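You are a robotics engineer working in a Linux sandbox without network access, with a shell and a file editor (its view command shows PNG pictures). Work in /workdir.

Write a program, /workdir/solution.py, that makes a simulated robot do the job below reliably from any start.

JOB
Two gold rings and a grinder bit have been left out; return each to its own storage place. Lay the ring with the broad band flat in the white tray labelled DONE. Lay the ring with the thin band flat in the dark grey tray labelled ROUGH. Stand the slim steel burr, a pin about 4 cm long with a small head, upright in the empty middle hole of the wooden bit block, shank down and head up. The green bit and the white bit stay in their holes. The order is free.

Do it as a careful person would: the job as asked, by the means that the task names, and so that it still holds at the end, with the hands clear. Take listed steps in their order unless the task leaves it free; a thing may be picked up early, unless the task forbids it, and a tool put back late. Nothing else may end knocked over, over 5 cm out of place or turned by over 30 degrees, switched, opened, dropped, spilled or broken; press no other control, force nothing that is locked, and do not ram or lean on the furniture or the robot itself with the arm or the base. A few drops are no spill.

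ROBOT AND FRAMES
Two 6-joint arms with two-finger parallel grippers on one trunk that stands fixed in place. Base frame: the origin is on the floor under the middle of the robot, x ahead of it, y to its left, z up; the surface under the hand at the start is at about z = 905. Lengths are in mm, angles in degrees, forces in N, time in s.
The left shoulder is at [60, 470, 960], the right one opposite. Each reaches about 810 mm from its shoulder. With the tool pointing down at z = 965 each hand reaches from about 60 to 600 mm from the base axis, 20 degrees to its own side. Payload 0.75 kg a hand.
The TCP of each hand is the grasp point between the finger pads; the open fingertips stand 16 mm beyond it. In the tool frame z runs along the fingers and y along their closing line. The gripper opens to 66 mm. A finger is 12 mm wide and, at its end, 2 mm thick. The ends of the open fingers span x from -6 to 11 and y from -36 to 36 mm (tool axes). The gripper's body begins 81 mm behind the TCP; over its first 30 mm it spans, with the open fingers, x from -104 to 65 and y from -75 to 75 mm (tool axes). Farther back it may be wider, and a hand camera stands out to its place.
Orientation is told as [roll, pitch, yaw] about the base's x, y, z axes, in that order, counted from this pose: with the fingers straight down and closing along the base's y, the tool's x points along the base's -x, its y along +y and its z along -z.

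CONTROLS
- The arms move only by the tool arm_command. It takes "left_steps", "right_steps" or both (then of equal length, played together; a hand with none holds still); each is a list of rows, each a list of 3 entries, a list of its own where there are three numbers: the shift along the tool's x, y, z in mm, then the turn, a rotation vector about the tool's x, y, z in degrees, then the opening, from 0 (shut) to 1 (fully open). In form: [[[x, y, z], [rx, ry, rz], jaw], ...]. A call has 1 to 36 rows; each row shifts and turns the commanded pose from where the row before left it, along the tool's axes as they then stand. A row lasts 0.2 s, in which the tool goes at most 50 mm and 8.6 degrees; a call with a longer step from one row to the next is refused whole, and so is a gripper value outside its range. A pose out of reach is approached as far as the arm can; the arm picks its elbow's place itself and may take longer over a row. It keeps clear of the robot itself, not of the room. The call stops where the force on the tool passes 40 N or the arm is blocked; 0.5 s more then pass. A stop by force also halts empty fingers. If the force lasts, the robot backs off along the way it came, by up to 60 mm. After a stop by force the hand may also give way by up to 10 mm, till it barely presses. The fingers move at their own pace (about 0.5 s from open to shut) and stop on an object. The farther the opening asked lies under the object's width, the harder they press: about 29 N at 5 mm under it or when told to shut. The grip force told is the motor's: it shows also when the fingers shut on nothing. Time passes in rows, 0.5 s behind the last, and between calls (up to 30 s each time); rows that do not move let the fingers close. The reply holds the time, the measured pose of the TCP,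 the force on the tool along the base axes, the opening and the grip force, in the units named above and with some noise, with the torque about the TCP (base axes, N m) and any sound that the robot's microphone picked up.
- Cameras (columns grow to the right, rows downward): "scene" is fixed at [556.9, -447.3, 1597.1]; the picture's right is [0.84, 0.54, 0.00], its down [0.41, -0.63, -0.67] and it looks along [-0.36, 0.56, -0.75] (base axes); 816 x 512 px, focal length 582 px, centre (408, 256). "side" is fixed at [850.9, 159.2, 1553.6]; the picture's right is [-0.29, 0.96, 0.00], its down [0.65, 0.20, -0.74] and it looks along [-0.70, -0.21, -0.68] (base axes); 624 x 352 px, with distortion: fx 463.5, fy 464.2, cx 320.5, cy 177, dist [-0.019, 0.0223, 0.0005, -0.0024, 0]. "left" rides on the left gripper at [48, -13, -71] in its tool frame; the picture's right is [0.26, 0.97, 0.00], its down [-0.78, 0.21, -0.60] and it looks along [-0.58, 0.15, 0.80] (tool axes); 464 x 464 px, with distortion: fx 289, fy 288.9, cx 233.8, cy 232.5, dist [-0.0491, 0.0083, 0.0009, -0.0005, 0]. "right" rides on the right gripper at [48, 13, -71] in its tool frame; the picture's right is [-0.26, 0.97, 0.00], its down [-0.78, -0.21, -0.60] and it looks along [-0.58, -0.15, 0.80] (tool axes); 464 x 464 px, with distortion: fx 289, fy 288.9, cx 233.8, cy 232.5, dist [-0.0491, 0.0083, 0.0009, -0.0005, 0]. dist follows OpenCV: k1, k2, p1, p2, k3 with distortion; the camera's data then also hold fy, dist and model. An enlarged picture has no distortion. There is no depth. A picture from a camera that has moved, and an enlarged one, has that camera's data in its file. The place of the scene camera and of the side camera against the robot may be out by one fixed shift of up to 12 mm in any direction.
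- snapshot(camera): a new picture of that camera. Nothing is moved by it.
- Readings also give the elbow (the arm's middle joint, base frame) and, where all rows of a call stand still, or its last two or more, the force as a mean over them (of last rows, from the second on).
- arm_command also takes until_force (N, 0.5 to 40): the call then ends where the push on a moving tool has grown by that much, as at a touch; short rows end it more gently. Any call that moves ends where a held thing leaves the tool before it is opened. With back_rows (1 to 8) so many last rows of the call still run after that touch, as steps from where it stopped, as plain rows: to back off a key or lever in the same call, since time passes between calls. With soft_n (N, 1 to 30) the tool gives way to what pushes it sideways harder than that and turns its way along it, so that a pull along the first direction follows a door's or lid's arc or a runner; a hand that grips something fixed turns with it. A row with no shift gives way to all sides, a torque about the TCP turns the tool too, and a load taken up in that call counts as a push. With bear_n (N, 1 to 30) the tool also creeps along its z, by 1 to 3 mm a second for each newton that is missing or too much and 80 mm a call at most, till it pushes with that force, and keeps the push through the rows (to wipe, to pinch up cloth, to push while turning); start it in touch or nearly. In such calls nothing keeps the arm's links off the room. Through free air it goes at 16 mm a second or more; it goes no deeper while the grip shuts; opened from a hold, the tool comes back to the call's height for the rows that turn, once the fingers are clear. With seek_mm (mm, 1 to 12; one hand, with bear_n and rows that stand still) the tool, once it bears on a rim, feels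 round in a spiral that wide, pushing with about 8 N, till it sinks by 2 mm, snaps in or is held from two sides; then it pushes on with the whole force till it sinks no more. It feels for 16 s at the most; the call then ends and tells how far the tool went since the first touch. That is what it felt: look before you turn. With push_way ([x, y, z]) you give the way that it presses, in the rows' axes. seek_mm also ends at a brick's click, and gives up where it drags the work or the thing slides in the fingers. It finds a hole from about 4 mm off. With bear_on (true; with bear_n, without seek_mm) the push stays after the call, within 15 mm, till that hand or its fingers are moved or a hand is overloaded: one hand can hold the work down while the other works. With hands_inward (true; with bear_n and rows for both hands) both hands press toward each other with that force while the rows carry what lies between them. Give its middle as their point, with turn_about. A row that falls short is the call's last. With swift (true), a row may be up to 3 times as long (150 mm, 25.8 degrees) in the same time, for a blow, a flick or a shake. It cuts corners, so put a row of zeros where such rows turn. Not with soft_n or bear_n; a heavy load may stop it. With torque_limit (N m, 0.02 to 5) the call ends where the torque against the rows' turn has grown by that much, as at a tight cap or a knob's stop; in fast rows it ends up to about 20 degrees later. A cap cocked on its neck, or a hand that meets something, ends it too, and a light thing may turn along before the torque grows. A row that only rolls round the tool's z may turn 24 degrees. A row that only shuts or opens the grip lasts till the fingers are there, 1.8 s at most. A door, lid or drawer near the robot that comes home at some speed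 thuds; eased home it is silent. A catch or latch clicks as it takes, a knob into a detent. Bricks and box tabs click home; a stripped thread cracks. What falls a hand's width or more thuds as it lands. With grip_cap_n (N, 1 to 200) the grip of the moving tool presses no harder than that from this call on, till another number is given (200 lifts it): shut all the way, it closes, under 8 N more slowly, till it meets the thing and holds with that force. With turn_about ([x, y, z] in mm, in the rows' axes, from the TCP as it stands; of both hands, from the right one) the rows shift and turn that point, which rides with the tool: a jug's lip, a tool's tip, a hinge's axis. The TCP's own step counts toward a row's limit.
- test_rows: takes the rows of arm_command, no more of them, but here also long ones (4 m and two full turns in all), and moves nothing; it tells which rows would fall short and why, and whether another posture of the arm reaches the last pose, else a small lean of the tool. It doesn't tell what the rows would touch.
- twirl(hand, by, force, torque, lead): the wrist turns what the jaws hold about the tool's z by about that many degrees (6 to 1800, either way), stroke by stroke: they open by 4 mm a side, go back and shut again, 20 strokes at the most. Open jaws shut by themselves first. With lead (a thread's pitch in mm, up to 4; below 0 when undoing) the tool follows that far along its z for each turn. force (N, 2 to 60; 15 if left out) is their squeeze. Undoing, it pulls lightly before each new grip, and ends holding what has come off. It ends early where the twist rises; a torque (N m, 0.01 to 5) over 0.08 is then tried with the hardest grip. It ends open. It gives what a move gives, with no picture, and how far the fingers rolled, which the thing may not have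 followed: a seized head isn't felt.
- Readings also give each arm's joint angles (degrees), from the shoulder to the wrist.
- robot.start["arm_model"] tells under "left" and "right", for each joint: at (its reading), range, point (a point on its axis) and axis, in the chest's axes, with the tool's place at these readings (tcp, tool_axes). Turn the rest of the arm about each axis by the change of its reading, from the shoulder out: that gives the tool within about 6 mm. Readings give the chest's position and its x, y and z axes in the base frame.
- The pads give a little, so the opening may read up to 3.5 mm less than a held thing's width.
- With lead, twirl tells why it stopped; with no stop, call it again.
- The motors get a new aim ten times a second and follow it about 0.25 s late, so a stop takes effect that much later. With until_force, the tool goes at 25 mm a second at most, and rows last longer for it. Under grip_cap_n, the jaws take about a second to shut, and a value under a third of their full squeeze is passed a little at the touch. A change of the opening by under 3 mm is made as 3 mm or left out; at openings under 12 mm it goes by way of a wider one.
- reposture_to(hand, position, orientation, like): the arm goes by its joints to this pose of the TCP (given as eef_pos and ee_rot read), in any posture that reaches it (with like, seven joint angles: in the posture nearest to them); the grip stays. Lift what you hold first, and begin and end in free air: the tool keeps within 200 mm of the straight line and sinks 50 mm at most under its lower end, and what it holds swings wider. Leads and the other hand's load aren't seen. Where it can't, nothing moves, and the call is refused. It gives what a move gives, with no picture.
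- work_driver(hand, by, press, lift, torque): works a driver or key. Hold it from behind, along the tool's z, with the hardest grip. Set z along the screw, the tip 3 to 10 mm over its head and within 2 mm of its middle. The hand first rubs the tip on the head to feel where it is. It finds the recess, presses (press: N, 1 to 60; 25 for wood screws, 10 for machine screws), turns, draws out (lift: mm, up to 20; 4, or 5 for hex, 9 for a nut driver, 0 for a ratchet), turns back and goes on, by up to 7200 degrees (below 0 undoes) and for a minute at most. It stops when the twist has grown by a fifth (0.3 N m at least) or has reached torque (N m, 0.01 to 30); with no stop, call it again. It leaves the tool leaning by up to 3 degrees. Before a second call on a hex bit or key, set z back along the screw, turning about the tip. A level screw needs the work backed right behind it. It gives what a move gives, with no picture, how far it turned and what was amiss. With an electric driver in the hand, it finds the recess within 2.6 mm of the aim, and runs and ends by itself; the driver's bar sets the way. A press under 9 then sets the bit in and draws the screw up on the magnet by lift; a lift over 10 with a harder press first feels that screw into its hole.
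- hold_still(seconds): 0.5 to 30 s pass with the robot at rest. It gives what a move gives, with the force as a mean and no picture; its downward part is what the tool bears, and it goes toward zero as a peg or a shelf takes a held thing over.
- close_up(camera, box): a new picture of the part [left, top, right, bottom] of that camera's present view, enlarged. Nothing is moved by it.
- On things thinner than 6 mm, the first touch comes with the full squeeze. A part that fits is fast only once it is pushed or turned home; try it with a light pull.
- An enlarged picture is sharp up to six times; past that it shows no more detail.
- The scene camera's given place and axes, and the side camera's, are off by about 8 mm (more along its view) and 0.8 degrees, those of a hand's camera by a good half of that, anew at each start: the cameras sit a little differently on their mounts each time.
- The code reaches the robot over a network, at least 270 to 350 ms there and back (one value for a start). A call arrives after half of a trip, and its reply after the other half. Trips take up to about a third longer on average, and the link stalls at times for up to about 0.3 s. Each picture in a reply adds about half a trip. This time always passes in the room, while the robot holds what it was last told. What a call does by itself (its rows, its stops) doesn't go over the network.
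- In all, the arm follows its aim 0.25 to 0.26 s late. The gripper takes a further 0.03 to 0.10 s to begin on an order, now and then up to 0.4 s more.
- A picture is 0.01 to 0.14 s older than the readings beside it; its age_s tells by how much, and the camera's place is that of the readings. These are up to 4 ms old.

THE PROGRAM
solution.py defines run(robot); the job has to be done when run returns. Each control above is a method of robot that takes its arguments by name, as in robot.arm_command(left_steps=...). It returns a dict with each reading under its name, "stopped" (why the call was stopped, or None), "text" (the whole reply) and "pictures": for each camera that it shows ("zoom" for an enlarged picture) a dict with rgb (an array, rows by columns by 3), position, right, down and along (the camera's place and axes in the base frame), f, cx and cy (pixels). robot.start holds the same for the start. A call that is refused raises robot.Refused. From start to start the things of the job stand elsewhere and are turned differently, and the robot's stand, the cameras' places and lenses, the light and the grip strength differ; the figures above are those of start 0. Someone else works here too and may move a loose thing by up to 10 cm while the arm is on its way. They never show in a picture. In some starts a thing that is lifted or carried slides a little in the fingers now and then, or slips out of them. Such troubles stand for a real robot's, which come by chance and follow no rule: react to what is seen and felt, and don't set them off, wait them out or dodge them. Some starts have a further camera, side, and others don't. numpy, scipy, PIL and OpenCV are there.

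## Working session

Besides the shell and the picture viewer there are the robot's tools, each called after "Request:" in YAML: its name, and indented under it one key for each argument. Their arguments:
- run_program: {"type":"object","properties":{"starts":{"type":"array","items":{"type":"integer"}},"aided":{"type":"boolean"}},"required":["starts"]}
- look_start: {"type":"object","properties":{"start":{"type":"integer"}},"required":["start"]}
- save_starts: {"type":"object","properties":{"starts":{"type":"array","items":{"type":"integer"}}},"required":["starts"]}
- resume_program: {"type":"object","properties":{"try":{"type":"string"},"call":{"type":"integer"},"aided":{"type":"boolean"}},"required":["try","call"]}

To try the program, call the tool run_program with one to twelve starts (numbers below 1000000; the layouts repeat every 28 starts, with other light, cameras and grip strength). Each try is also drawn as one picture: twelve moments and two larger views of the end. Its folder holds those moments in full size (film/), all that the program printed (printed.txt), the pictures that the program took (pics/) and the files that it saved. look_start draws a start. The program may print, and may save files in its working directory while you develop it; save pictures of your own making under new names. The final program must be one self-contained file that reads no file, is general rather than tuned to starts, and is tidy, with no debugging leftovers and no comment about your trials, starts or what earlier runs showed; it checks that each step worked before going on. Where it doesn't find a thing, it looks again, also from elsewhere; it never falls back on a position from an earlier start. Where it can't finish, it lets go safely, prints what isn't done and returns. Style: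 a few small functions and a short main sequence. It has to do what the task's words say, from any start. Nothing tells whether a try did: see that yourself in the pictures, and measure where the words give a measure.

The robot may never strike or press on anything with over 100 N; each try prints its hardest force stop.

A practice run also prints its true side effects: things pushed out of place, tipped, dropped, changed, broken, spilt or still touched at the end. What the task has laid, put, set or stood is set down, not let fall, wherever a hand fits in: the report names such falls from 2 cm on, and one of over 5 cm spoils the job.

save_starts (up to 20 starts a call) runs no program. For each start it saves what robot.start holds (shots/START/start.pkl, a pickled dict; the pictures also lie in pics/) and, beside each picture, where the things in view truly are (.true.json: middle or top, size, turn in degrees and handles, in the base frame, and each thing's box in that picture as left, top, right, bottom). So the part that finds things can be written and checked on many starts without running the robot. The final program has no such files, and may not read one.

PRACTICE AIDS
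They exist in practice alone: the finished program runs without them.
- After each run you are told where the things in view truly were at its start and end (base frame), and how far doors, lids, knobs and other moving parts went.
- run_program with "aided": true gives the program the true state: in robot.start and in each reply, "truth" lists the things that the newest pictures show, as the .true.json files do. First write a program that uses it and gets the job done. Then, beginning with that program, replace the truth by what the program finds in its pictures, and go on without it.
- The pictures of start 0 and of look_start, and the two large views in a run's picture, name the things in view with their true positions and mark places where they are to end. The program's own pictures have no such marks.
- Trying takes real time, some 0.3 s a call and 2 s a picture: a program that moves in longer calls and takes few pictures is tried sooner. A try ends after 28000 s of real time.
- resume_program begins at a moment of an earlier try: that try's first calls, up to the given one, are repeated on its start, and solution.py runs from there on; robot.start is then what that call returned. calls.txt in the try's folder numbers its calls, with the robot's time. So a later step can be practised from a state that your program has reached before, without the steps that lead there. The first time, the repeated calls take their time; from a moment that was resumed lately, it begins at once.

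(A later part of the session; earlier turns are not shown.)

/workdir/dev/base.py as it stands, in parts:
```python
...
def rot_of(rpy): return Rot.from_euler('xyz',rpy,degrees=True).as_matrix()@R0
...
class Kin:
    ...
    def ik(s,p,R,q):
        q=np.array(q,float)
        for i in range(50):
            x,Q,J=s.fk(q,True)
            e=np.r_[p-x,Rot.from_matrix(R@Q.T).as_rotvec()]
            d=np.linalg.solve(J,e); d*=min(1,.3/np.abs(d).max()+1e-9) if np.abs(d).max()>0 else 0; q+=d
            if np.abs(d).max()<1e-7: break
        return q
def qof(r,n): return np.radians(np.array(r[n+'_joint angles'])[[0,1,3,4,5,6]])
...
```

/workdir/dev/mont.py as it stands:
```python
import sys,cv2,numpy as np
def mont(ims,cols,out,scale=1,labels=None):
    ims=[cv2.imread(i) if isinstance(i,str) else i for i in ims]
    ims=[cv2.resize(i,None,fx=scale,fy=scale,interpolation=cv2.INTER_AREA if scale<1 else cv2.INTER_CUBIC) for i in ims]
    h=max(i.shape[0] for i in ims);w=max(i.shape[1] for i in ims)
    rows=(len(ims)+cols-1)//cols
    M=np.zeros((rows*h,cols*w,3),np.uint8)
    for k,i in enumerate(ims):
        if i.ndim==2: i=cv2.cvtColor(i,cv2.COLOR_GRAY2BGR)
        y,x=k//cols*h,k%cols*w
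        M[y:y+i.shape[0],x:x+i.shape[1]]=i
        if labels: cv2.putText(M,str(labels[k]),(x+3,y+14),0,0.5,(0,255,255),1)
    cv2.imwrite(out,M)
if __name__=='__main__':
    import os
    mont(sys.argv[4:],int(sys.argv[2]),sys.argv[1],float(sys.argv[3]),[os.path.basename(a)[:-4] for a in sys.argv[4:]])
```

Request:
run_program:
  starts: [0,2,4]
  aided: true

```text
start 0: the program ran to its end; ended at 132 s after 92 calls; force stops 0; side effects: none; picture: runs/004_start0/film.png
truly, at the start (base frame, mm): broad cast ring middle [262.0, 132.0, 908.0], turned 68.0 degrees; white ring tray top [378.0, 236.0, 908.0], turned -33.0 degrees; rough ring middle [304.0, 18.0, 907.0], turned -85.0 degrees; grey ring tray top [414.0, 20.0, 908.0], turned -82.0 degrees; steel burr bit middle [339.0, -100.0, 908.0], turned 90.0 degrees; bit block middle hole top [443.0, -192.0, 915.0], turned -136.0 degrees; white ring tray middle [378.0, 236.0, 913.0], turned -33.0 degrees; white felt bob middle [421.0, -213.0, 935.0], turned -137.0 degrees; grey ring tray middle [414.0, 20.0, 913.0], turned -82.0 degrees; green rubber point middle [463.0, -171.0, 936.0], turned -136.0 degrees; wooden bit block middle [443.0, -192.0, 915.0], turned -136.0 degrees; wooden ring stick middle [518.0, 60.0, 916.0], turned 94.0 degrees; blow gun trigger middle [522.0, -213.0, 914.0], turned to -0.0 degrees (shut 0.0, open 14.0); yellow polishing cloth middle [602.0, 202.0, 906.0], its own corners [[690.0, 118.0, 906.0], [686.0, 285.0, 907.0], [519.0, 283.0, 908.0], [522.0, 117.0, 906.0]], 100% lying open; blue blow gun middle [546.0, -185.0, 914.0], turned 90.0 degrees; red rouge bar middle [600.0, -10.0, 916.0], turned 100.0 degrees
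truly, at the end (base frame, mm): broad cast ring middle [262.0, 132.0, 908.0], turned 68.0 degrees; white ring tray top [378.0, 236.0, 908.0], turned -33.0 degrees; rough ring middle [304.0, 18.0, 907.0], turned -85.0 degrees; grey ring tray top [414.0, 20.0, 908.0], turned -82.0 degrees; steel burr bit middle [339.0, -100.0, 908.0], turned 90.0 degrees; bit block middle hole top [443.0, -192.0, 915.0], turned -136.0 degrees; white felt bob middle [421.0, -213.0, 935.0], turned -137.0 degrees; green rubber point middle [463.0, -171.0, 936.0], turned -136.0 degrees; wooden bit block middle [443.0, -192.0, 915.0], turned -136.0 degrees; blow gun trigger middle [522.0, -213.0, 914.0], turned to -0.0 degrees (shut 0.0, open 14.0); blue blow gun middle [546.0, -185.0, 914.0], turned 90.0 degrees; white ring tray middle [378.0, 236.0, 913.0], turned -33.0 degrees; grey ring tray middle [414.0, 20.0, 913.0], turned -82.0 degrees; blue blow gun hose middle [618.0, -298.0, 910.0]; wooden ring stick middle [518.0, 60.0, 916.0], turned 94.0 degrees; steel ring peg middle [650.0, -100.0, 947.0], turned 90.0 degrees
truly, parts that move: blow gun trigger turns from 0 (shut) to 14 (open) degrees: -0 at the start, -0 to -0 on the way, -0 at the end
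1.7
b0-1 right t 100.8 cmd [ 380. -230. 1030.] err [ 1.8 -0.1 -4.8] [0.  1.2 0. ] F [13.4, 6.8, 1.6] op 65.9 0.0 None [] 3.0
still right t 102.3 cmd [ 380. -230. 1030.] err [ 1.5 -0.2 -5. ] [-0.   1.2  0.1] F [12.0, 5.9, 1.4] op 65.9 0.0 None [] 1.3
still right t 103.8 cmd [ 380. -230. 1030.] err [ 1.3 -0.2 -5. ] [-0.   1.2  0.1] F [11.4, 5.1, 0.0] op 65.9 0.1 None [] 1.3
still right t 105.3 cmd [ 380. -230. 1030.] err [ 1.2 -0.2 -5. ] [-0.   1.2  0.1] F [9.9, 4.1, 0.2] op 65.9 0.1 None [] 1.5
b1+1 right t 107.3 cmd [ 380. -210. 1030.] err [-3.2 -2.9 -0.3] [ 0.4  0.5 -0.1] F [-9.1, -8.0, -1.7] op 65.9 0.1 None [] 3.1
still right t 108.8 cmd [ 380. -210. 1030.] err [-2.7 -2.5  0. ] [ 0.4  0.5 -0.1] F [-9.2, -8.0, -2.0] op 65.9 0.1 None [] 1.6
still right t 110.3 cmd [ 380. -210. 1030.] err [-2.5 -2.3  0.5] [ 0.5  0.4 -0.1] F [-7.8, -5.3, -0.4] op 65.9 0.0 None [] 1.7
still right t 111.7 cmd [ 380. -210. 1030.] err [-2.3 -2.1  0.9] [ 0.5  0.3 -0.1] F [-7.9, -7.1, 0.4] op 65.9 0.1 None [] 1.4
b1-1 right t 113.6 cmd [ 380. -230. 1030.] err [ 1.5  2.3 -4.3] [0.1 0.8 0.1] F [10.9, 10.3, -0.6] op 65.9 0.0 None [] 2.7
still right t 115.1 cmd [ 380. -230. 1030.] err [ 1.2  2.  -4.6] [0.2 0.8 0.1] F [9.6, 8.9, -2.3] op 65.9 0.1 None [] 1.5
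still right t 116.6 cmd [ 380. -230. 1030.] err [ 0.9  1.6 -4.6] [ 0.1  0.9 -0. ] F [9.4, 9.3, -1.9] op 65.9 0.2 None [] 1.5
still right t 118.0 cmd [ 380. -230. 1030.] err [ 0.7  1.4 -4.7] [0.2 0.9 0.1] F [8.8, 7.9, -2.3] op 65.9 0.0 None [] 1.2
b2+1 right t 119.9 cmd [ 380. -230. 1050.] err [ -1.6   0.  -10.4] [-0.2  1.4  0.2] F [0.9, 2.4, -10.4] op 65.9 0.2 None [] 2.5
still right t 121.4 cmd [ 380. -230. 1050.] err [-1.4 -0.1 -9.6] [-0.2  1.4  0.2] F [2.8, 3.5, -9.1] op 65.9 0.1 None [] 1.8
still right t 122.8 cmd [ 380. -230. 1050.] err [-1.3 -0.1 -8.7] [-0.1  1.3  0.2] F [3.4, 2.0, -8.7] op 65.9 0.0 None [] 1.5
still right t 124.3 cmd [ 380. -230. 1050.] err [-1.1  0.  -8.2] [-0.1  1.2  0.2] F [3.4, 3.0, -7.4] op 65.9 0.0 None [] 1.6
b2-1 right t 126.2 cmd [ 380. -230. 1030.] err [-1.6 -0.1  6.2] [ 0.9 -0.2  0.1] F [0.7, 0.6, 7.7] op 65.9 0.0 None [] 2.9
still right t 127.7 cmd [ 380. -230. 1030.] err [-1.5 -0.2  5.7] [ 1.  -0.1  0.2] F [-0.9, -0.1, 7.2] op 65.9 0.1 None [] 1.8
still right t 129.2 cmd [ 380. -230. 1030.] err [-1.5 -0.3  5.1] [ 0.9 -0.   0.1] F [-0.8, 0.2, 7.0] op 65.9 0.0 None [] 1.7
still right t 130.7 cmd [ 380. -230. 1030.] err [-1.6 -0.4  4.7] [ 0.9 -0.   0.1] F [-1.8, -0.7, 5.3] op 65.9 0.1 None [] 1.6

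start 2: the program ran to its end; ended at 127 s after 92 calls; force stops 0; side effects: none; picture: runs/004_start2/film.png
truly, at the start (base frame, mm): broad cast ring middle [287.0, 134.0, 908.0], turned -30.0 degrees; white ring tray top [487.0, 205.0, 908.0], turned -76.0 degrees; rough ring middle [289.0, 19.0, 907.0], turned -142.0 degrees; grey ring tray top [424.0, -54.0, 908.0], turned 31.0 degrees; steel burr bit middle [389.0, -150.0, 908.0], turned 90.0 degrees; bit block middle hole top [501.0, -272.0, 915.0], turned -170.0 degrees; grey ring tray middle [424.0, -54.0, 913.0], turned 31.0 degrees; white felt bob middle [472.0, -277.0, 935.0], turned -170.0 degrees; white ring tray middle [487.0, 205.0, 913.0], turned -76.0 degrees; wooden bit block middle [501.0, -272.0, 915.0], turned -170.0 degrees; green rubber point middle [530.0, -266.0, 936.0], turned -170.0 degrees; wooden ring stick middle [568.0, 10.0, 916.0], turned 94.0 degrees; blow gun trigger middle [572.0, -263.0, 914.0], turned to -0.0 degrees (shut 0.0, open 14.0); blue blow gun middle [596.0, -235.0, 914.0], turned 90.0 degrees; red rouge bar middle [650.0, -60.0, 916.0], turned 100.0 degrees; yellow polishing cloth middle [652.0, 153.0, 906.0], its own corners [[740.0, 68.0, 906.0], [736.0, 236.0, 907.0], [569.0, 234.0, 908.0], [572.0, 67.0, 906.0]], 100% lying open
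truly, at the end (base frame, mm): broad cast ring middle [287.0, 134.0, 908.0], turned -30.0 degrees; white ring tray top [487.0, 205.0, 908.0], turned -76.0 degrees; rough ring middle [289.0, 19.0, 907.0], turned -142.0 degrees; grey ring tray top [424.0, -54.0, 908.0], turned 31.0 degrees; steel burr bit middle [389.0, -150.0, 908.0], turned 90.0 degrees; bit block middle hole top [501.0, -272.0, 915.0], turned -170.0 degrees; white felt bob middle [472.0, -277.0, 935.0], turned -170.0 degrees; wooden bit block middle [501.0, -272.0, 915.0], turned -170.0 degrees; green rubber point middle [530.0, -266.0, 936.0], turned -170.0 degrees; grey ring tray middle [424.0, -54.0, 913.0], turned 31.0 degrees; blow gun trigger middle [572.0, -263.0, 914.0], turned to -0.0 degrees (shut 0.0, open 14.0); blue blow gun middle [596.0, -235.0, 914.0], turned 90.0 degrees; wooden ring stick middle [568.0, 10.0, 916.0], turned 94.0 degrees; white ring tray middle [487.0, 205.0, 913.0], turned -76.0 degrees; blue blow gun hose middle [668.0, -348.0, 910.0]; red rouge bar middle [650.0, -60.0, 916.0], turned 100.0 degrees
truly, parts that move: blow gun trigger turns from 0 (shut) to 14 (open) degrees: -0 at the start, -0 to -0 on the way, -0 at the end
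.1 None [] 1.0
b0-1 right t 96.8 cmd [ 380. -230. 1030.] err [ 1.9  0.6 -4.4] [0.  1.  0.1] F [13.4, 7.4, 1.7] op 66.0 0.1 None [] 2.3
still right t 98.2 cmd [ 380. -230. 1030.] err [ 1.6  0.5 -4.6] [-0.1  1.1  0.1] F [12.3, 7.5, 1.1] op 66.0 0.1 None [] 1.4
still right t 99.7 cmd [ 380. -230. 1030.] err [ 1.2  0.6 -4.7] [-0.1  1.1  0.2] F [11.1, 5.6, 1.1] op 66.0 0.1 None [] 1.6
still right t 101.1 cmd [ 380. -230. 1030.] err [ 1.   0.5 -4.8] [-0.1  1.1  0.2] F [10.3, 5.9, -0.2] op 66.0 0.0 None [] 1.5
b1+1 right t 102.9 cmd [ 380. -210. 1030.] err [-2.2 -3.6 -0.8] [0.3 0.5 0. ] F [-10.0, -9.5, -3.0] op 66.0 0.0 None [] 2.1
still right t 104.3 cmd [ 380. -210. 1030.] err [-2.1 -2.6 -0.6] [0.3 0.3 0.1] F [-7.8, -8.9, -1.7] op 66.0 0.1 None [] 1.5
still right t 105.8 cmd [ 380. -210. 1030.] err [-1.9 -2.4 -0.2] [0.3 0.3 0.1] F [-6.5, -7.6, -0.9] op 66.0 0.0 None [] 1.4
still right t 107.2 cmd [ 380. -210. 1030.] err [-1.7 -2.2  0.3] [0.3 0.3 0.1] F [-6.5, -6.9, -0.6] op 66.0 0.2 None [] 1.4
b1-1 right t 109.0 cmd [ 380. -230. 1030.] err [ 2.2  1.6 -3.1] [0.1 0.7 0.2] F [11.4, 10.3, 0.6] op 66.0 0.0 None [] 2.8
still right t 110.4 cmd [ 380. -230. 1030.] err [ 1.9  1.4 -3.4] [0.1 0.8 0.1] F [11.1, 9.6, 0.5] op 66.0 0.1 None [] 1.7
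still right t 111.8 cmd [ 380. -230. 1030.] err [ 1.7  1.2 -3.6] [0.1 0.8 0.1] F [10.3, 8.6, -0.5] op 66.0 0.0 None [] 1.5
still right t 113.3 cmd [ 380. -230. 1030.] err [ 1.3  1.1 -3.8] [0.1 0.8 0.1] F [8.7, 8.5, -1.1] op 66.0 0.0 None [] 1.5
b2+1 right t 115.1 cmd [ 380. -230. 1050.] err [ -0.5  -0.4 -11.8] [-0.4  1.6  0.3] F [1.4, 2.1, -11.3] op 66.0 0.1 None [] 2.4
still right t 116.5 cmd [ 380. -230. 1050.] err [ -0.5  -0.4 -11.1] [-0.4  1.5  0.2] F [1.9, 2.5, -10.0] op 66.0 0.0 None [] 1.4
still right t 117.9 cmd [ 380. -230. 1050.] err [ -0.2  -0.5 -10.3] [-0.4  1.4  0.2] F [2.0, 3.0, -8.3] op 66.0 0.1 None [] 1.4
still right t 119.3 cmd [ 380. -230. 1050.] err [ 0.1 -0.4 -9.5] [-0.4  1.4  0.2] F [2.7, 2.0, -8.1] op 66.0 0.1 None [] 1.4
b2-1 right t 121.2 cmd [ 380. -230. 1030.] err [-0.1 -0.2  5.6] [ 0.8 -0.1  0.2] F [1.6, -0.1, 8.0] op 66.0 0.1 None [] 2.3
still right t 122.6 cmd [ 380. -230. 1030.] err [-0.2 -0.3  5.1] [ 0.8 -0.1  0.2] F [1.5, 0.2, 7.4] op 66.0 0.1 None [] 1.4
still right t 124.0 cmd [ 380. -230. 1030.] err [-0.1 -0.6  4.6] [ 0.8 -0.   0.1] F [0.7, 0.3, 6.3] op 66.0 0.0 None [] 1.6
still right t 125.4 cmd [ 380. -230. 1030.] err [-0.2 -0.7  4.1] [ 0.8 -0.   0.1] F [0.6, 0.0, 5.7] op 66.0 0.1 None [] 1.7

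start 4: the program ran to its end; ended at 130 s after 92 calls; force stops 0; side effects: none; picture: runs/004_start4/film.png
truly, at the start (base frame, mm): broad cast ring middle [348.0, 95.0, 908.0], turned -103.0 degrees; white ring tray top [352.0, 249.0, 908.0], turned 132.0 degrees; rough ring middle [336.0, -53.0, 907.0], turned -91.0 degrees; grey ring tray top [432.0, 7.0, 908.0], turned 2.0 degrees; steel burr bit middle [389.0, -100.0, 908.0], turned 90.0 degrees; bit block middle hole top [366.0, -191.0, 915.0], turned 107.0 degrees; white felt bob middle [357.0, -162.0, 935.0], turned 107.0 degrees; green rubber point middle [375.0, -218.0, 936.0], turned 107.0 degrees; wooden bit block middle [366.0, -191.0, 915.0], turned 107.0 degrees; white ring tray middle [352.0, 249.0, 913.0], turned 132.0 degrees; grey ring tray middle [432.0, 7.0, 913.0], turned 2.0 degrees; wooden ring stick middle [568.0, 60.0, 916.0], turned 94.0 degrees; blow gun trigger middle [572.0, -213.0, 914.0], turned to -0.0 degrees (shut 0.0, open 14.0); blue blow gun middle [596.0, -185.0, 914.0], turned 90.0 degrees; red rouge bar middle [650.0, -10.0, 916.0], turned 100.0 degrees; yellow polishing cloth middle [652.0, 203.0, 906.0], its own corners [[740.0, 118.0, 906.0], [736.0, 286.0, 907.0], [569.0, 284.0, 908.0], [572.0, 117.0, 906.0]], 100% lying open
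truly, at the end (base frame, mm): broad cast ring middle [348.0, 95.0, 908.0], turned -103.0 degrees; white ring tray top [352.0, 249.0, 908.0], turned 132.0 degrees; rough ring middle [336.0, -53.0, 907.0], turned -91.0 degrees; grey ring tray top [432.0, 7.0, 908.0], turned 2.0 degrees; steel burr bit middle [389.0, -100.0, 908.0], turned 90.0 degrees; bit block middle hole top [366.0, -191.0, 915.0], turned 107.0 degrees; green rubber point middle [375.0, -218.0, 936.0], turned 107.0 degrees; white felt bob middle [357.0, -162.0, 935.0], turned 107.0 degrees; wooden bit block middle [366.0, -191.0, 915.0], turned 107.0 degrees; blow gun trigger middle [572.0, -213.0, 914.0], turned to -0.0 degrees (shut 0.0, open 14.0); blue blow gun middle [596.0, -185.0, 914.0], turned 90.0 degrees; white ring tray middle [352.0, 249.0, 913.0], turned 132.0 degrees; grey ring tray middle [432.0, 7.0, 913.0], turned 2.0 degrees; blue blow gun hose middle [668.0, -298.0, 910.0]; wooden ring stick middle [568.0, 60.0, 916.0], turned 94.0 degrees; steel ring peg middle [700.0, -100.0, 947.0], turned 90.0 degrees
truly, parts that move: blow gun trigger turns from 0 (shut) to 14 (open) degrees: -0 at the start, -0 to -0 on the way, -0 at the end
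e [] 1.4
b0-1 right t 99.6 cmd [ 380. -230. 1030.] err [ 2.  0. -4.] [-0.  1. -0.] F [13.3, 6.7, 1.5] op 66.1 0.1 None [] 2.8
still right t 101.0 cmd [ 380. -230. 1030.] err [ 1.3  0.1 -4. ] [-0.  1. -0.] F [11.7, 5.5, -0.1] op 66.1 0.0 None [] 1.5
still right t 102.5 cmd [ 380. -230. 1030.] err [ 1.1  0.1 -4.2] [-0.   1.   0.1] F [11.2, 5.8, 0.2] op 66.1 0.1 None [] 1.5
still right t 103.9 cmd [ 380. -230. 1030.] err [ 0.9  0.  -4.2] [-0.   1.   0.1] F [10.0, 6.2, -0.8] op 66.1 0.0 None [] 1.4
b1+1 right t 105.8 cmd [ 380. -210. 1030.] err [-2.9 -3.7 -0.7] [ 0.3  0.5 -0.1] F [-8.5, -8.7, -1.2] op 66.1 0.1 None [] 2.4
still right t 107.2 cmd [ 380. -210. 1030.] err [-2.4 -3.2  0.2] [ 0.3  0.4 -0.1] F [-7.6, -8.8, -1.9] op 66.1 0.1 None [] 1.3
still right t 108.7 cmd [ 380. -210. 1030.] err [-2.2 -2.9  0.6] [ 0.4  0.3 -0.1] F [-7.2, -7.0, -1.0] op 66.1 0.0 None [] 1.8
still right t 110.1 cmd [ 380. -210. 1030.] err [-1.8 -2.4  1. ] [ 0.4  0.2 -0.1] F [-6.4, -7.1, -1.1] op 66.1 0.0 None [] 1.5
b1-1 right t 112.0 cmd [ 380. -230. 1030.] err [ 1.5  2.2 -4.1] [0.  0.7 0.2] F [10.6, 9.3, -0.8] op 66.1 0.1 None [] 2.4
still right t 113.4 cmd [ 380. -230. 1030.] err [ 1.   1.7 -3.9] [0.1 0.7 0.1] F [10.1, 9.5, -1.3] op 66.1 0.2 None [] 1.7
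still right t 114.9 cmd [ 380. -230. 1030.] err [ 0.8  1.4 -4.1] [0.1 0.7 0.1] F [9.5, 9.5, -1.5] op 66.1 0.0 None [] 1.4
still right t 116.3 cmd [ 380. -230. 1030.] err [ 0.6  1.2 -4.3] [0.  0.8 0.2] F [7.9, 9.0, -2.1] op 66.1 0.1 None [] 1.4
b2+1 right t 118.2 cmd [ 380. -230. 1050.] err [ -1.   -0.9 -10.3] [-0.3  1.4  0.1] F [0.7, 2.0, -10.6] op 66.1 0.1 None [] 2.6
still right t 119.7 cmd [ 380. -230. 1050.] err [-0.9 -0.8 -9.4] [-0.2  1.4  0.1] F [1.4, 2.7, -9.3] op 66.1 0.0 None [] 1.5
still right t 121.1 cmd [ 380. -230. 1050.] err [-0.9 -0.7 -9. ] [-0.2  1.3  0.1] F [2.6, 2.7, -8.3] op 66.1 0.1 None [] 1.4
still right t 122.5 cmd [ 380. -230. 1050.] err [-0.6 -0.6 -8.1] [-0.2  1.3  0.1] F [2.5, 3.9, -6.5] op 66.1 0.1 None [] 1.4
b2-1 right t 124.4 cmd [ 380. -230. 1030.] err [-0.9 -0.5  6.7] [ 0.7 -0.2  0.2] F [0.7, -0.4, 7.2] op 66.1 0.1 None [] 2.6
still right t 125.8 cmd [ 380. -230. 1030.] err [-1.  -0.5  6.3] [ 0.7 -0.2  0.2] F [-0.2, -0.3, 6.7] op 66.1 0.1 None [] 1.4
still right t 127.3 cmd [ 380. -230. 1030.] err [-0.9 -0.6  5.8] [ 0.8 -0.2  0.2] F [-0.3, -0.6, 6.9] op 66.1 0.1 None [] 1.5
still right t 128.7 cmd [ 380. -230. 1030.] err [-1.  -0.7  5.3] [ 0.7 -0.1  0.2] F [-1.5, 0.0, 6.6] op 66.1 0.1 None [] 1.6
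```

```bash
cd /workdir; cat > dev/a2.py <<'E'
import sys; sys.path.insert(0,'dev')
from base import *
np.set_printoptions(linewidth=200,suppress=True,precision=2)
L=pickle.load(open(sys.argv[1]+'/log.pkl','rb'))
K=Kin(L[0][3],'right')
for tag,cp,cR,r in L[1:]:
    if cp is None: continue
    q=qof(r,'right'); p=np.array(r['right_eef_pos']);R=rot_of(r['right_ee_rot'])
    qm=K.ik(p,R,q); qc=K.ik(cp,cR,q)
    print('%-6s'%tag,r['clock'],'qc',np.degrees(qc),'e',np.degrees(qm-qc),'p',p-[380,-230,1030])
E
python3 dev/a2.py runs/004_start0 | head -70; python3 dev/mont.py out/m1.png 2 1 runs/004_start{0,2,4}/pics/09[12]_zoom.png
```

```text
go     2.5 qc [ 34.76 -18.11 130.36  15.83  15.48 -18.5 ] e [ 0.2   0.92 -0.64  0.46  1.02 -0.27] p [-0.3  3.2 -4.1]
still  4.4 qc [ 34.76 -18.11 130.36  15.83  15.48 -18.5 ] e [-0.2   0.88 -0.44  2.24  0.81 -1.69] p [ 0.4  2.  -4.3]
still  6.3 qc [ 34.76 -18.11 130.36  15.83  15.48 -18.5 ] e [-0.23  0.85 -0.4   2.32  0.8  -1.79] p [ 0.3  1.8 -4.4]
still  8.2 qc [ 34.76 -18.11 130.36  15.83  15.48 -18.5 ] e [-0.19  0.81 -0.39  1.85  0.78 -1.3 ] p [ 0.3  1.6 -4.3]
still  10.0 qc [ 34.76 -18.11 130.36  15.83  15.48 -18.5 ] e [-0.19  0.76 -0.3   2.03  0.66 -1.49] p [ 0.2  1.5 -4.2]
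s0+1   17.2 qc [ 34.63 -17.95 130.22  16.24  15.5  -18.97] e [-0.06  0.46 -0.15  1.61  0.67 -0.99] p [ 0.   1.4 -3.4]
s0+1   18.4 qc [ 34.49 -17.78 130.07  16.64  15.51 -19.44] e [-0.04  0.29 -0.01  1.63  0.6  -1.  ] p [ 0.4  1.1 -3.1]
s0+1   19.7 qc [ 34.36 -17.62 129.93  17.03  15.53 -19.9 ] e [-0.08  0.09  0.23  1.96  0.49 -1.29] p [ 0.7  0.5 -3.1]
s0+1   21.0 qc [ 34.23 -17.46 129.79  17.43  15.55 -20.36] e [-0.15 -0.02  0.24  1.94  0.6  -1.36] p [ 1.6  0.  -2.7]
s0+1   22.3 qc [ 34.1  -17.29 129.64  17.81  15.56 -20.82] e [-0.17 -0.23  0.33  1.64  0.59 -1.08] p [ 2.3 -0.7 -2. ]
s0+1   23.5 qc [ 33.97 -17.13 129.5   18.2   15.58 -21.27] e [-0.32 -0.4   0.5   2.35  0.47 -1.8 ] p [ 3.2 -1.4 -1.5]
s0+1   24.8 qc [ 33.84 -16.97 129.36  18.58  15.6  -21.71] e [-0.22 -0.54  0.5   2.17  0.61 -1.61] p [ 3.4 -1.1 -0.9]
s0+1   26.1 qc [ 33.71 -16.8  129.21  18.95  15.63 -22.15] e [-0.1  -0.69  0.58  1.89  0.54 -1.26] p [ 3.7 -0.9 -0.4]
s0+1   27.4 qc [ 33.58 -16.64 129.06  19.32  15.65 -22.59] e [-0.2  -0.82  0.51  1.98  0.46 -1.4 ] p [ 5.4 -1.3  1.4]
s0+1   28.6 qc [ 33.45 -16.48 128.92  19.69  15.67 -23.02] e [-0.07 -0.92  0.59  1.63  0.43 -0.98] p [ 5.7 -1.1  1.4]
s0-1   29.9 qc [ 33.58 -16.64 129.06  19.32  15.65 -22.59] e [-0.15 -0.71  0.32  1.76  0.51 -1.14] p [ 5.9 -0.7  1.8]
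s0-1   31.2 qc [ 33.71 -16.8  129.21  18.95  15.63 -22.15] e [-0.3  -0.52  0.13  2.18  0.55 -1.64] p [ 6.1 -0.7  1.9]
s0-1   32.5 qc [ 33.84 -16.97 129.36  18.58  15.6  -21.71] e [-0.52 -0.37 -0.    2.71  0.6  -2.34] p [ 6.3 -1.1  1.9]
s0-1   33.8 qc [ 33.97 -17.13 129.5   18.2   15.58 -21.27] e [-0.54 -0.21 -0.1   2.33  0.48 -1.87] p [ 6.3 -1.2  1.7]
s0-1   35.0 qc [ 34.1  -17.29 129.64  17.81  15.56 -20.82] e [-0.46 -0.05 -0.21  2.3   0.53 -1.87] p [ 5.4 -0.4  1.3]
s0-1   36.3 qc [ 34.23 -17.46 129.79  17.43  15.55 -20.36] e [-0.6   0.07 -0.2   2.72  0.53 -2.36] p [ 4.9 -0.8  0.4]
s0-1   37.6 qc [ 34.36 -17.62 129.93  17.03  15.53 -19.9 ] e [-0.53  0.22 -0.26  2.14  0.58 -1.71] p [ 4.1 -0.7 -0.5]
s0-1   38.9 qc [ 34.49 -17.78 130.07  16.64  15.51 -19.44] e [-0.42  0.38 -0.33  2.17  0.59 -1.68] p [ 3.   0.2 -1.1]
s0-1   40.2 qc [ 34.63 -17.95 130.22  16.24  15.5  -18.97] e [-0.5   0.54 -0.25  2.86  0.51 -2.4 ] p [ 2.1  0.3 -2.4]
s0-1   41.4 qc [ 34.76 -18.11 130.36  15.83  15.48 -18.5 ] e [-0.46  0.69 -0.36  2.28  0.5  -1.88] p [ 1.7  0.4 -2.8]
s1+1   42.7 qc [ 34.96 -18.   130.26  15.29  15.42 -17.86] e [-0.58  0.54 -0.19  2.67  0.51 -2.33] p [ 1.3  0.5 -3. ]
s1+1   44.0 qc [ 35.15 -17.88 130.16  14.75  15.36 -17.22] e [-0.43  0.39 -0.07  2.29  0.6  -1.75] p [ 0.1  1.6 -3.2]
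s1+1   45.3 qc [ 35.35 -17.77 130.06  14.21  15.3  -16.58] e [-0.55  0.27  0.01  2.55  0.66 -2.14] p [ 0.   1.8 -3.1]
s1+1   46.5 qc [ 35.54 -17.65 129.96  13.66  15.24 -15.94] e [-0.43  0.12  0.18  2.31  0.5  -1.89] p [-0.8  2.8 -3. ]
s1+1   47.8 qc [ 35.73 -17.54 129.86  13.11  15.19 -15.3 ] e [-0.41  0.04  0.18  2.28  0.56 -1.78] p [-1.1  3.8 -2.7]
s1+1   49.1 qc [ 35.92 -17.42 129.76  12.56  15.14 -14.65] e [-0.59 -0.06  0.24  2.77  0.65 -2.37] p [-1.   3.9 -2.5]
s1+1   50.4 qc [ 36.11 -17.31 129.65  12.01  15.09 -14.01] e [-0.47 -0.25  0.33  2.32  0.69 -1.91] p [-1.9  4.8 -2.2]
s1+1   51.7 qc [ 36.3  -17.19 129.55  11.46  15.04 -13.36] e [-0.4  -0.36  0.47  2.44  0.46 -1.93] p [-2.3  6.  -1.8]
s1+1   53.0 qc [ 36.48 -17.07 129.45  10.9   14.99 -12.71] e [-0.38 -0.46  0.47  2.21  0.44 -1.88] p [-2.3  6.8 -1.1]
s1+1   54.3 qc [ 36.67 -16.96 129.34  10.35  14.95 -12.07] e [-0.26 -0.57  0.52  1.56  0.44 -1.12] p [-2.8  7.7 -0.9]
s1-1   55.5 qc [ 36.48 -17.07 129.45  10.9   14.99 -12.71] e [-0.18 -0.47  0.37  2.29  0.45 -1.9 ] p [-2.9  8.2 -0.3]
s1-1   56.8 qc [ 36.3  -17.19 129.55  11.46  15.04 -13.36] e [-0.11 -0.33  0.26  1.88  0.29 -1.39] p [-2.2  7.8 -0.1]
s1-1   58.1 qc [ 36.11 -17.31 129.65  12.01  15.09 -14.01] e [-0.14 -0.19  0.09  2.31  0.36 -1.83] p [-1.7  7.4  0.1]
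s1-1   59.3 qc [ 35.92 -17.42 129.76  12.56  15.14 -14.65] e [ 0.09 -0.07  0.03  1.38  0.23 -0.73] p [-1.7  7.3 -0.1]
s1-1   60.6 qc [ 35.73 -17.54 129.86  13.11  15.19 -15.3 ] e [-0.06  0.01 -0.02  2.13  0.17 -1.67] p [-1.   6.3  0.1]
s1-1   61.9 qc [ 35.54 -17.65 129.96  13.66  15.24 -15.94] e [-0.02  0.1  -0.08  1.84  0.12 -1.25] p [-0.6  5.5  0. ]
s1-1   63.2 qc [ 35.35 -17.77 130.06  14.21  15.3  -16.58] e [-0.16  0.26 -0.09  2.1   0.1  -1.71] p [ 0.1  4.1 -0.9]
s1-1   64.5 qc [ 35.15 -17.88 130.16  14.75  15.36 -17.22] e [-0.28  0.34 -0.14  2.6   0.12 -2.15] p [ 0.6  3.  -1. ]
s1-1   65.8 qc [ 34.96 -18.   130.26  15.29  15.42 -17.86] e [-0.03  0.44 -0.04  1.69 -0.07 -1.07] p [ 0.1  2.6 -2.2]
s1-1   67.1 qc [ 34.76 -18.11 130.36  15.83  15.48 -18.5 ] e [-0.03  0.53 -0.07  1.56 -0.03 -1.01] p [ 0.3  1.6 -2.7]
s2+1   68.3 qc [ 34.76 -18.19 130.22  15.62  15.69 -18.28] e [-0.11  0.61  0.06  2.24  0.14 -1.78] p [-0.4  1.4 -3.5]
s2+1   69.6 qc [ 34.76 -18.27 130.09  15.42  15.9  -18.07] e [-0.13  0.67  0.19  2.47 -0.05 -2.03] p [-0.4  1.3 -3.4]
s2+1   70.9 qc [ 34.76 -18.35 129.95  15.22  16.11 -17.86] e [-0.08  0.72  0.32  1.9  -0.08 -1.46] p [-0.7  0.9 -3.8]
s2+1   72.2 qc [ 34.76 -18.43 129.81  15.02  16.32 -17.66] e [-0.14  0.74  0.41  2.03 -0.08 -1.63] p [-0.8  0.5 -3.6]
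s2+1   73.4 qc [ 34.76 -18.5  129.67  14.84  16.53 -17.46] e [-0.22  0.77  0.54  2.57 -0.08 -2.21] p [-1.1  0.3 -3.6]
s2+1   74.7 qc [ 34.76 -18.58 129.53  14.65  16.73 -17.27] e [-0.22  0.84  0.57  2.42  0.01 -2.06] p [-1.3  0.1 -3.6]
s2+1   76.0 qc [ 34.76 -18.66 129.39  14.47  16.94 -17.08] e [-0.22  0.75  0.69  2.43 -0.02 -2.08] p [-1.7 -0.2 -2.8]
s2+1   77.3 qc [ 34.76 -18.73 129.25  14.3   17.15 -16.9 ] e [-0.26  0.82  0.63  2.5  -0.02 -2.16] p [-1.3 -0.1 -1.8]
s2+1   78.6 qc [ 34.76 -18.81 129.11  14.13  17.36 -16.72] e [-0.24  0.74  0.62  2.4  -0.05 -2.11] p [-1.3 -0.1 -0.2]
s2+1   79.9 qc [ 34.76 -18.88 128.97  13.96  17.56 -16.55] e [-0.26  0.77  0.71  2.52 -0.15 -2.24] p [-1.3 -0.2  0.3]
s2-1   81.1 qc [ 34.76 -18.81 129.11  14.13  17.36 -16.72] e [-0.21  0.72  0.4   2.1   0.18 -1.78] p [-1.1  0.2  1. ]
s2-1   82.4 qc [ 34.76 -18.73 129.25  14.3   17.15 -16.9 ] e [-0.23  0.6   0.23  2.08  0.37 -1.69] p [-1.   0.3  1.6]
s2-1   83.7 qc [ 34.76 -18.66 129.39  14.47  16.94 -17.08] e [-0.23  0.5   0.11  2.07  0.5  -1.61] p [-1.   0.4  1.9]
s2-1   85.0 qc [ 34.76 -18.58 129.53  14.65  16.73 -17.27] e [-0.22  0.41 -0.01  1.94  0.39 -1.41] p [-0.4  0.6  2.7]
s2-1   86.2 qc [ 34.76 -18.5  129.67  14.84  16.53 -17.46] e [-0.22  0.33 -0.13  1.88  0.49 -1.33] p [-0.3  0.7  2.9]
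s2-1   87.5 qc [ 34.76 -18.43 129.81  15.02  16.32 -17.66] e [-0.19  0.25 -0.22  1.9   0.45 -1.33] p [-0.1  1.   3.2]
s2-1   88.8 qc [ 34.76 -18.35 129.95  15.22  16.11 -17.86] e [-0.2   0.16 -0.23  1.88  0.45 -1.38] p [-0.1  0.9  2.9]
s2-1   90.0 qc [ 34.76 -18.27 130.09  15.42  15.9  -18.07] e [-0.19  0.06 -0.25  1.87  0.47 -1.35] p [-0.2  0.9  2.7]
s2-1   91.3 qc [ 34.76 -18.19 130.22  15.62  15.69 -18.28] e [-0.37 -0.   -0.28  2.53  0.64 -2.15] p [-0.1  0.4  2.1]
s2-1   92.6 qc [ 34.76 -18.11 130.36  15.83  15.48 -18.5 ] e [-0.36 -0.1  -0.28  2.21  0.61 -1.84] p [0.  0.1 1.8]
b0+1   94.5 qc [ 32.23 -14.85 127.43  23.12  15.95 -27.08] e [-0.13 -0.84  0.63  1.77  0.27 -1.34] p [16.2 -1.2  1.3]
still  96.0 qc [ 32.23 -14.85 127.43  23.12  15.95 -27.08] e [-0.21 -0.8   0.59  2.21  0.22 -1.75] p [16.7 -1.2  1.6]
still  97.4 qc [ 32.23 -14.85 127.43  23.12  15.95 -27.08] e [-0.22 -0.82  0.52  2.12  0.3  -1.66] p [16.8 -1.2  2. ]
still  99.0 qc [ 32.23 -14.85 127.43  23.12  15.95 -27.08] e [-0.23 -0.79  0.45  2.07  0.34 -1.61] p [17.  -1.1  2.2]
b0-1   100.8 qc [ 34.76 -18.11 130.36  15.83  15.48 -18.5 ] e [-0.64  0.88 -0.29  3.    0.62 -2.71] p [ 1.8 -0.1 -4.8][ WARN:0@0.011] global loadsave.cpp:275 findDecoder imread_('runs/004_start0/pics/09[12]_zoom.png'): can't open/read file: check file path/integrity
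[ WARN:0@0.011] global loadsave.cpp:275 findDecoder imread_('runs/004_start2/pics/09[12]_zoom.png'): can't open/read file: check file path/integrity
[ WARN:0@0.011] global loadsave.cpp:275 findDecoder imread_('runs/004_start4/pics/09[12]_zoom.png'): can't open/read file: check file path/integrity
Traceback (most recent call last):
  File "/workdir/dev/mont.py", line 16, in <module>
    mont(sys.argv[4:],int(sys.argv[2]),sys.argv[1],float(sys.argv[3]),[os.path.basename(a)[:-4] for a in sys.argv[4:]])
    ~~~~^^^^^^^^^^^^^^^^^^^^^^^^^^^^^^^^^^^^^^^^^^^^^^^^^^^^^^^^^^^^^^^^^^^^^^^^^^^^^^^^^^^^^^^^^^^^^^^^^^^^^^^^^^^^^^^
  File "/workdir/dev/mont.py", line 4, in mont
    ims=[cv2.resize(i,None,fx=scale,fy=scale,interpolation=cv2.INTER_AREA if scale<1 else cv2.INTER_CUBIC) for i in ims]
         ~~~~~~~~~~^^^^^^^^^^^^^^^^^^^^^^^^^^^^^^^^^^^^^^^^^^^^^^^^^^^^^^^^^^^^^^^^^^^^^^^^^^^^^^^^^^^^^^^
cv2.error: OpenCV(4.12.0) /io/opencv/modules/imgproc/src/resize.cpp:4208: error: (-215:Assertion failed) !ssize.empty() in function 'resize'
```

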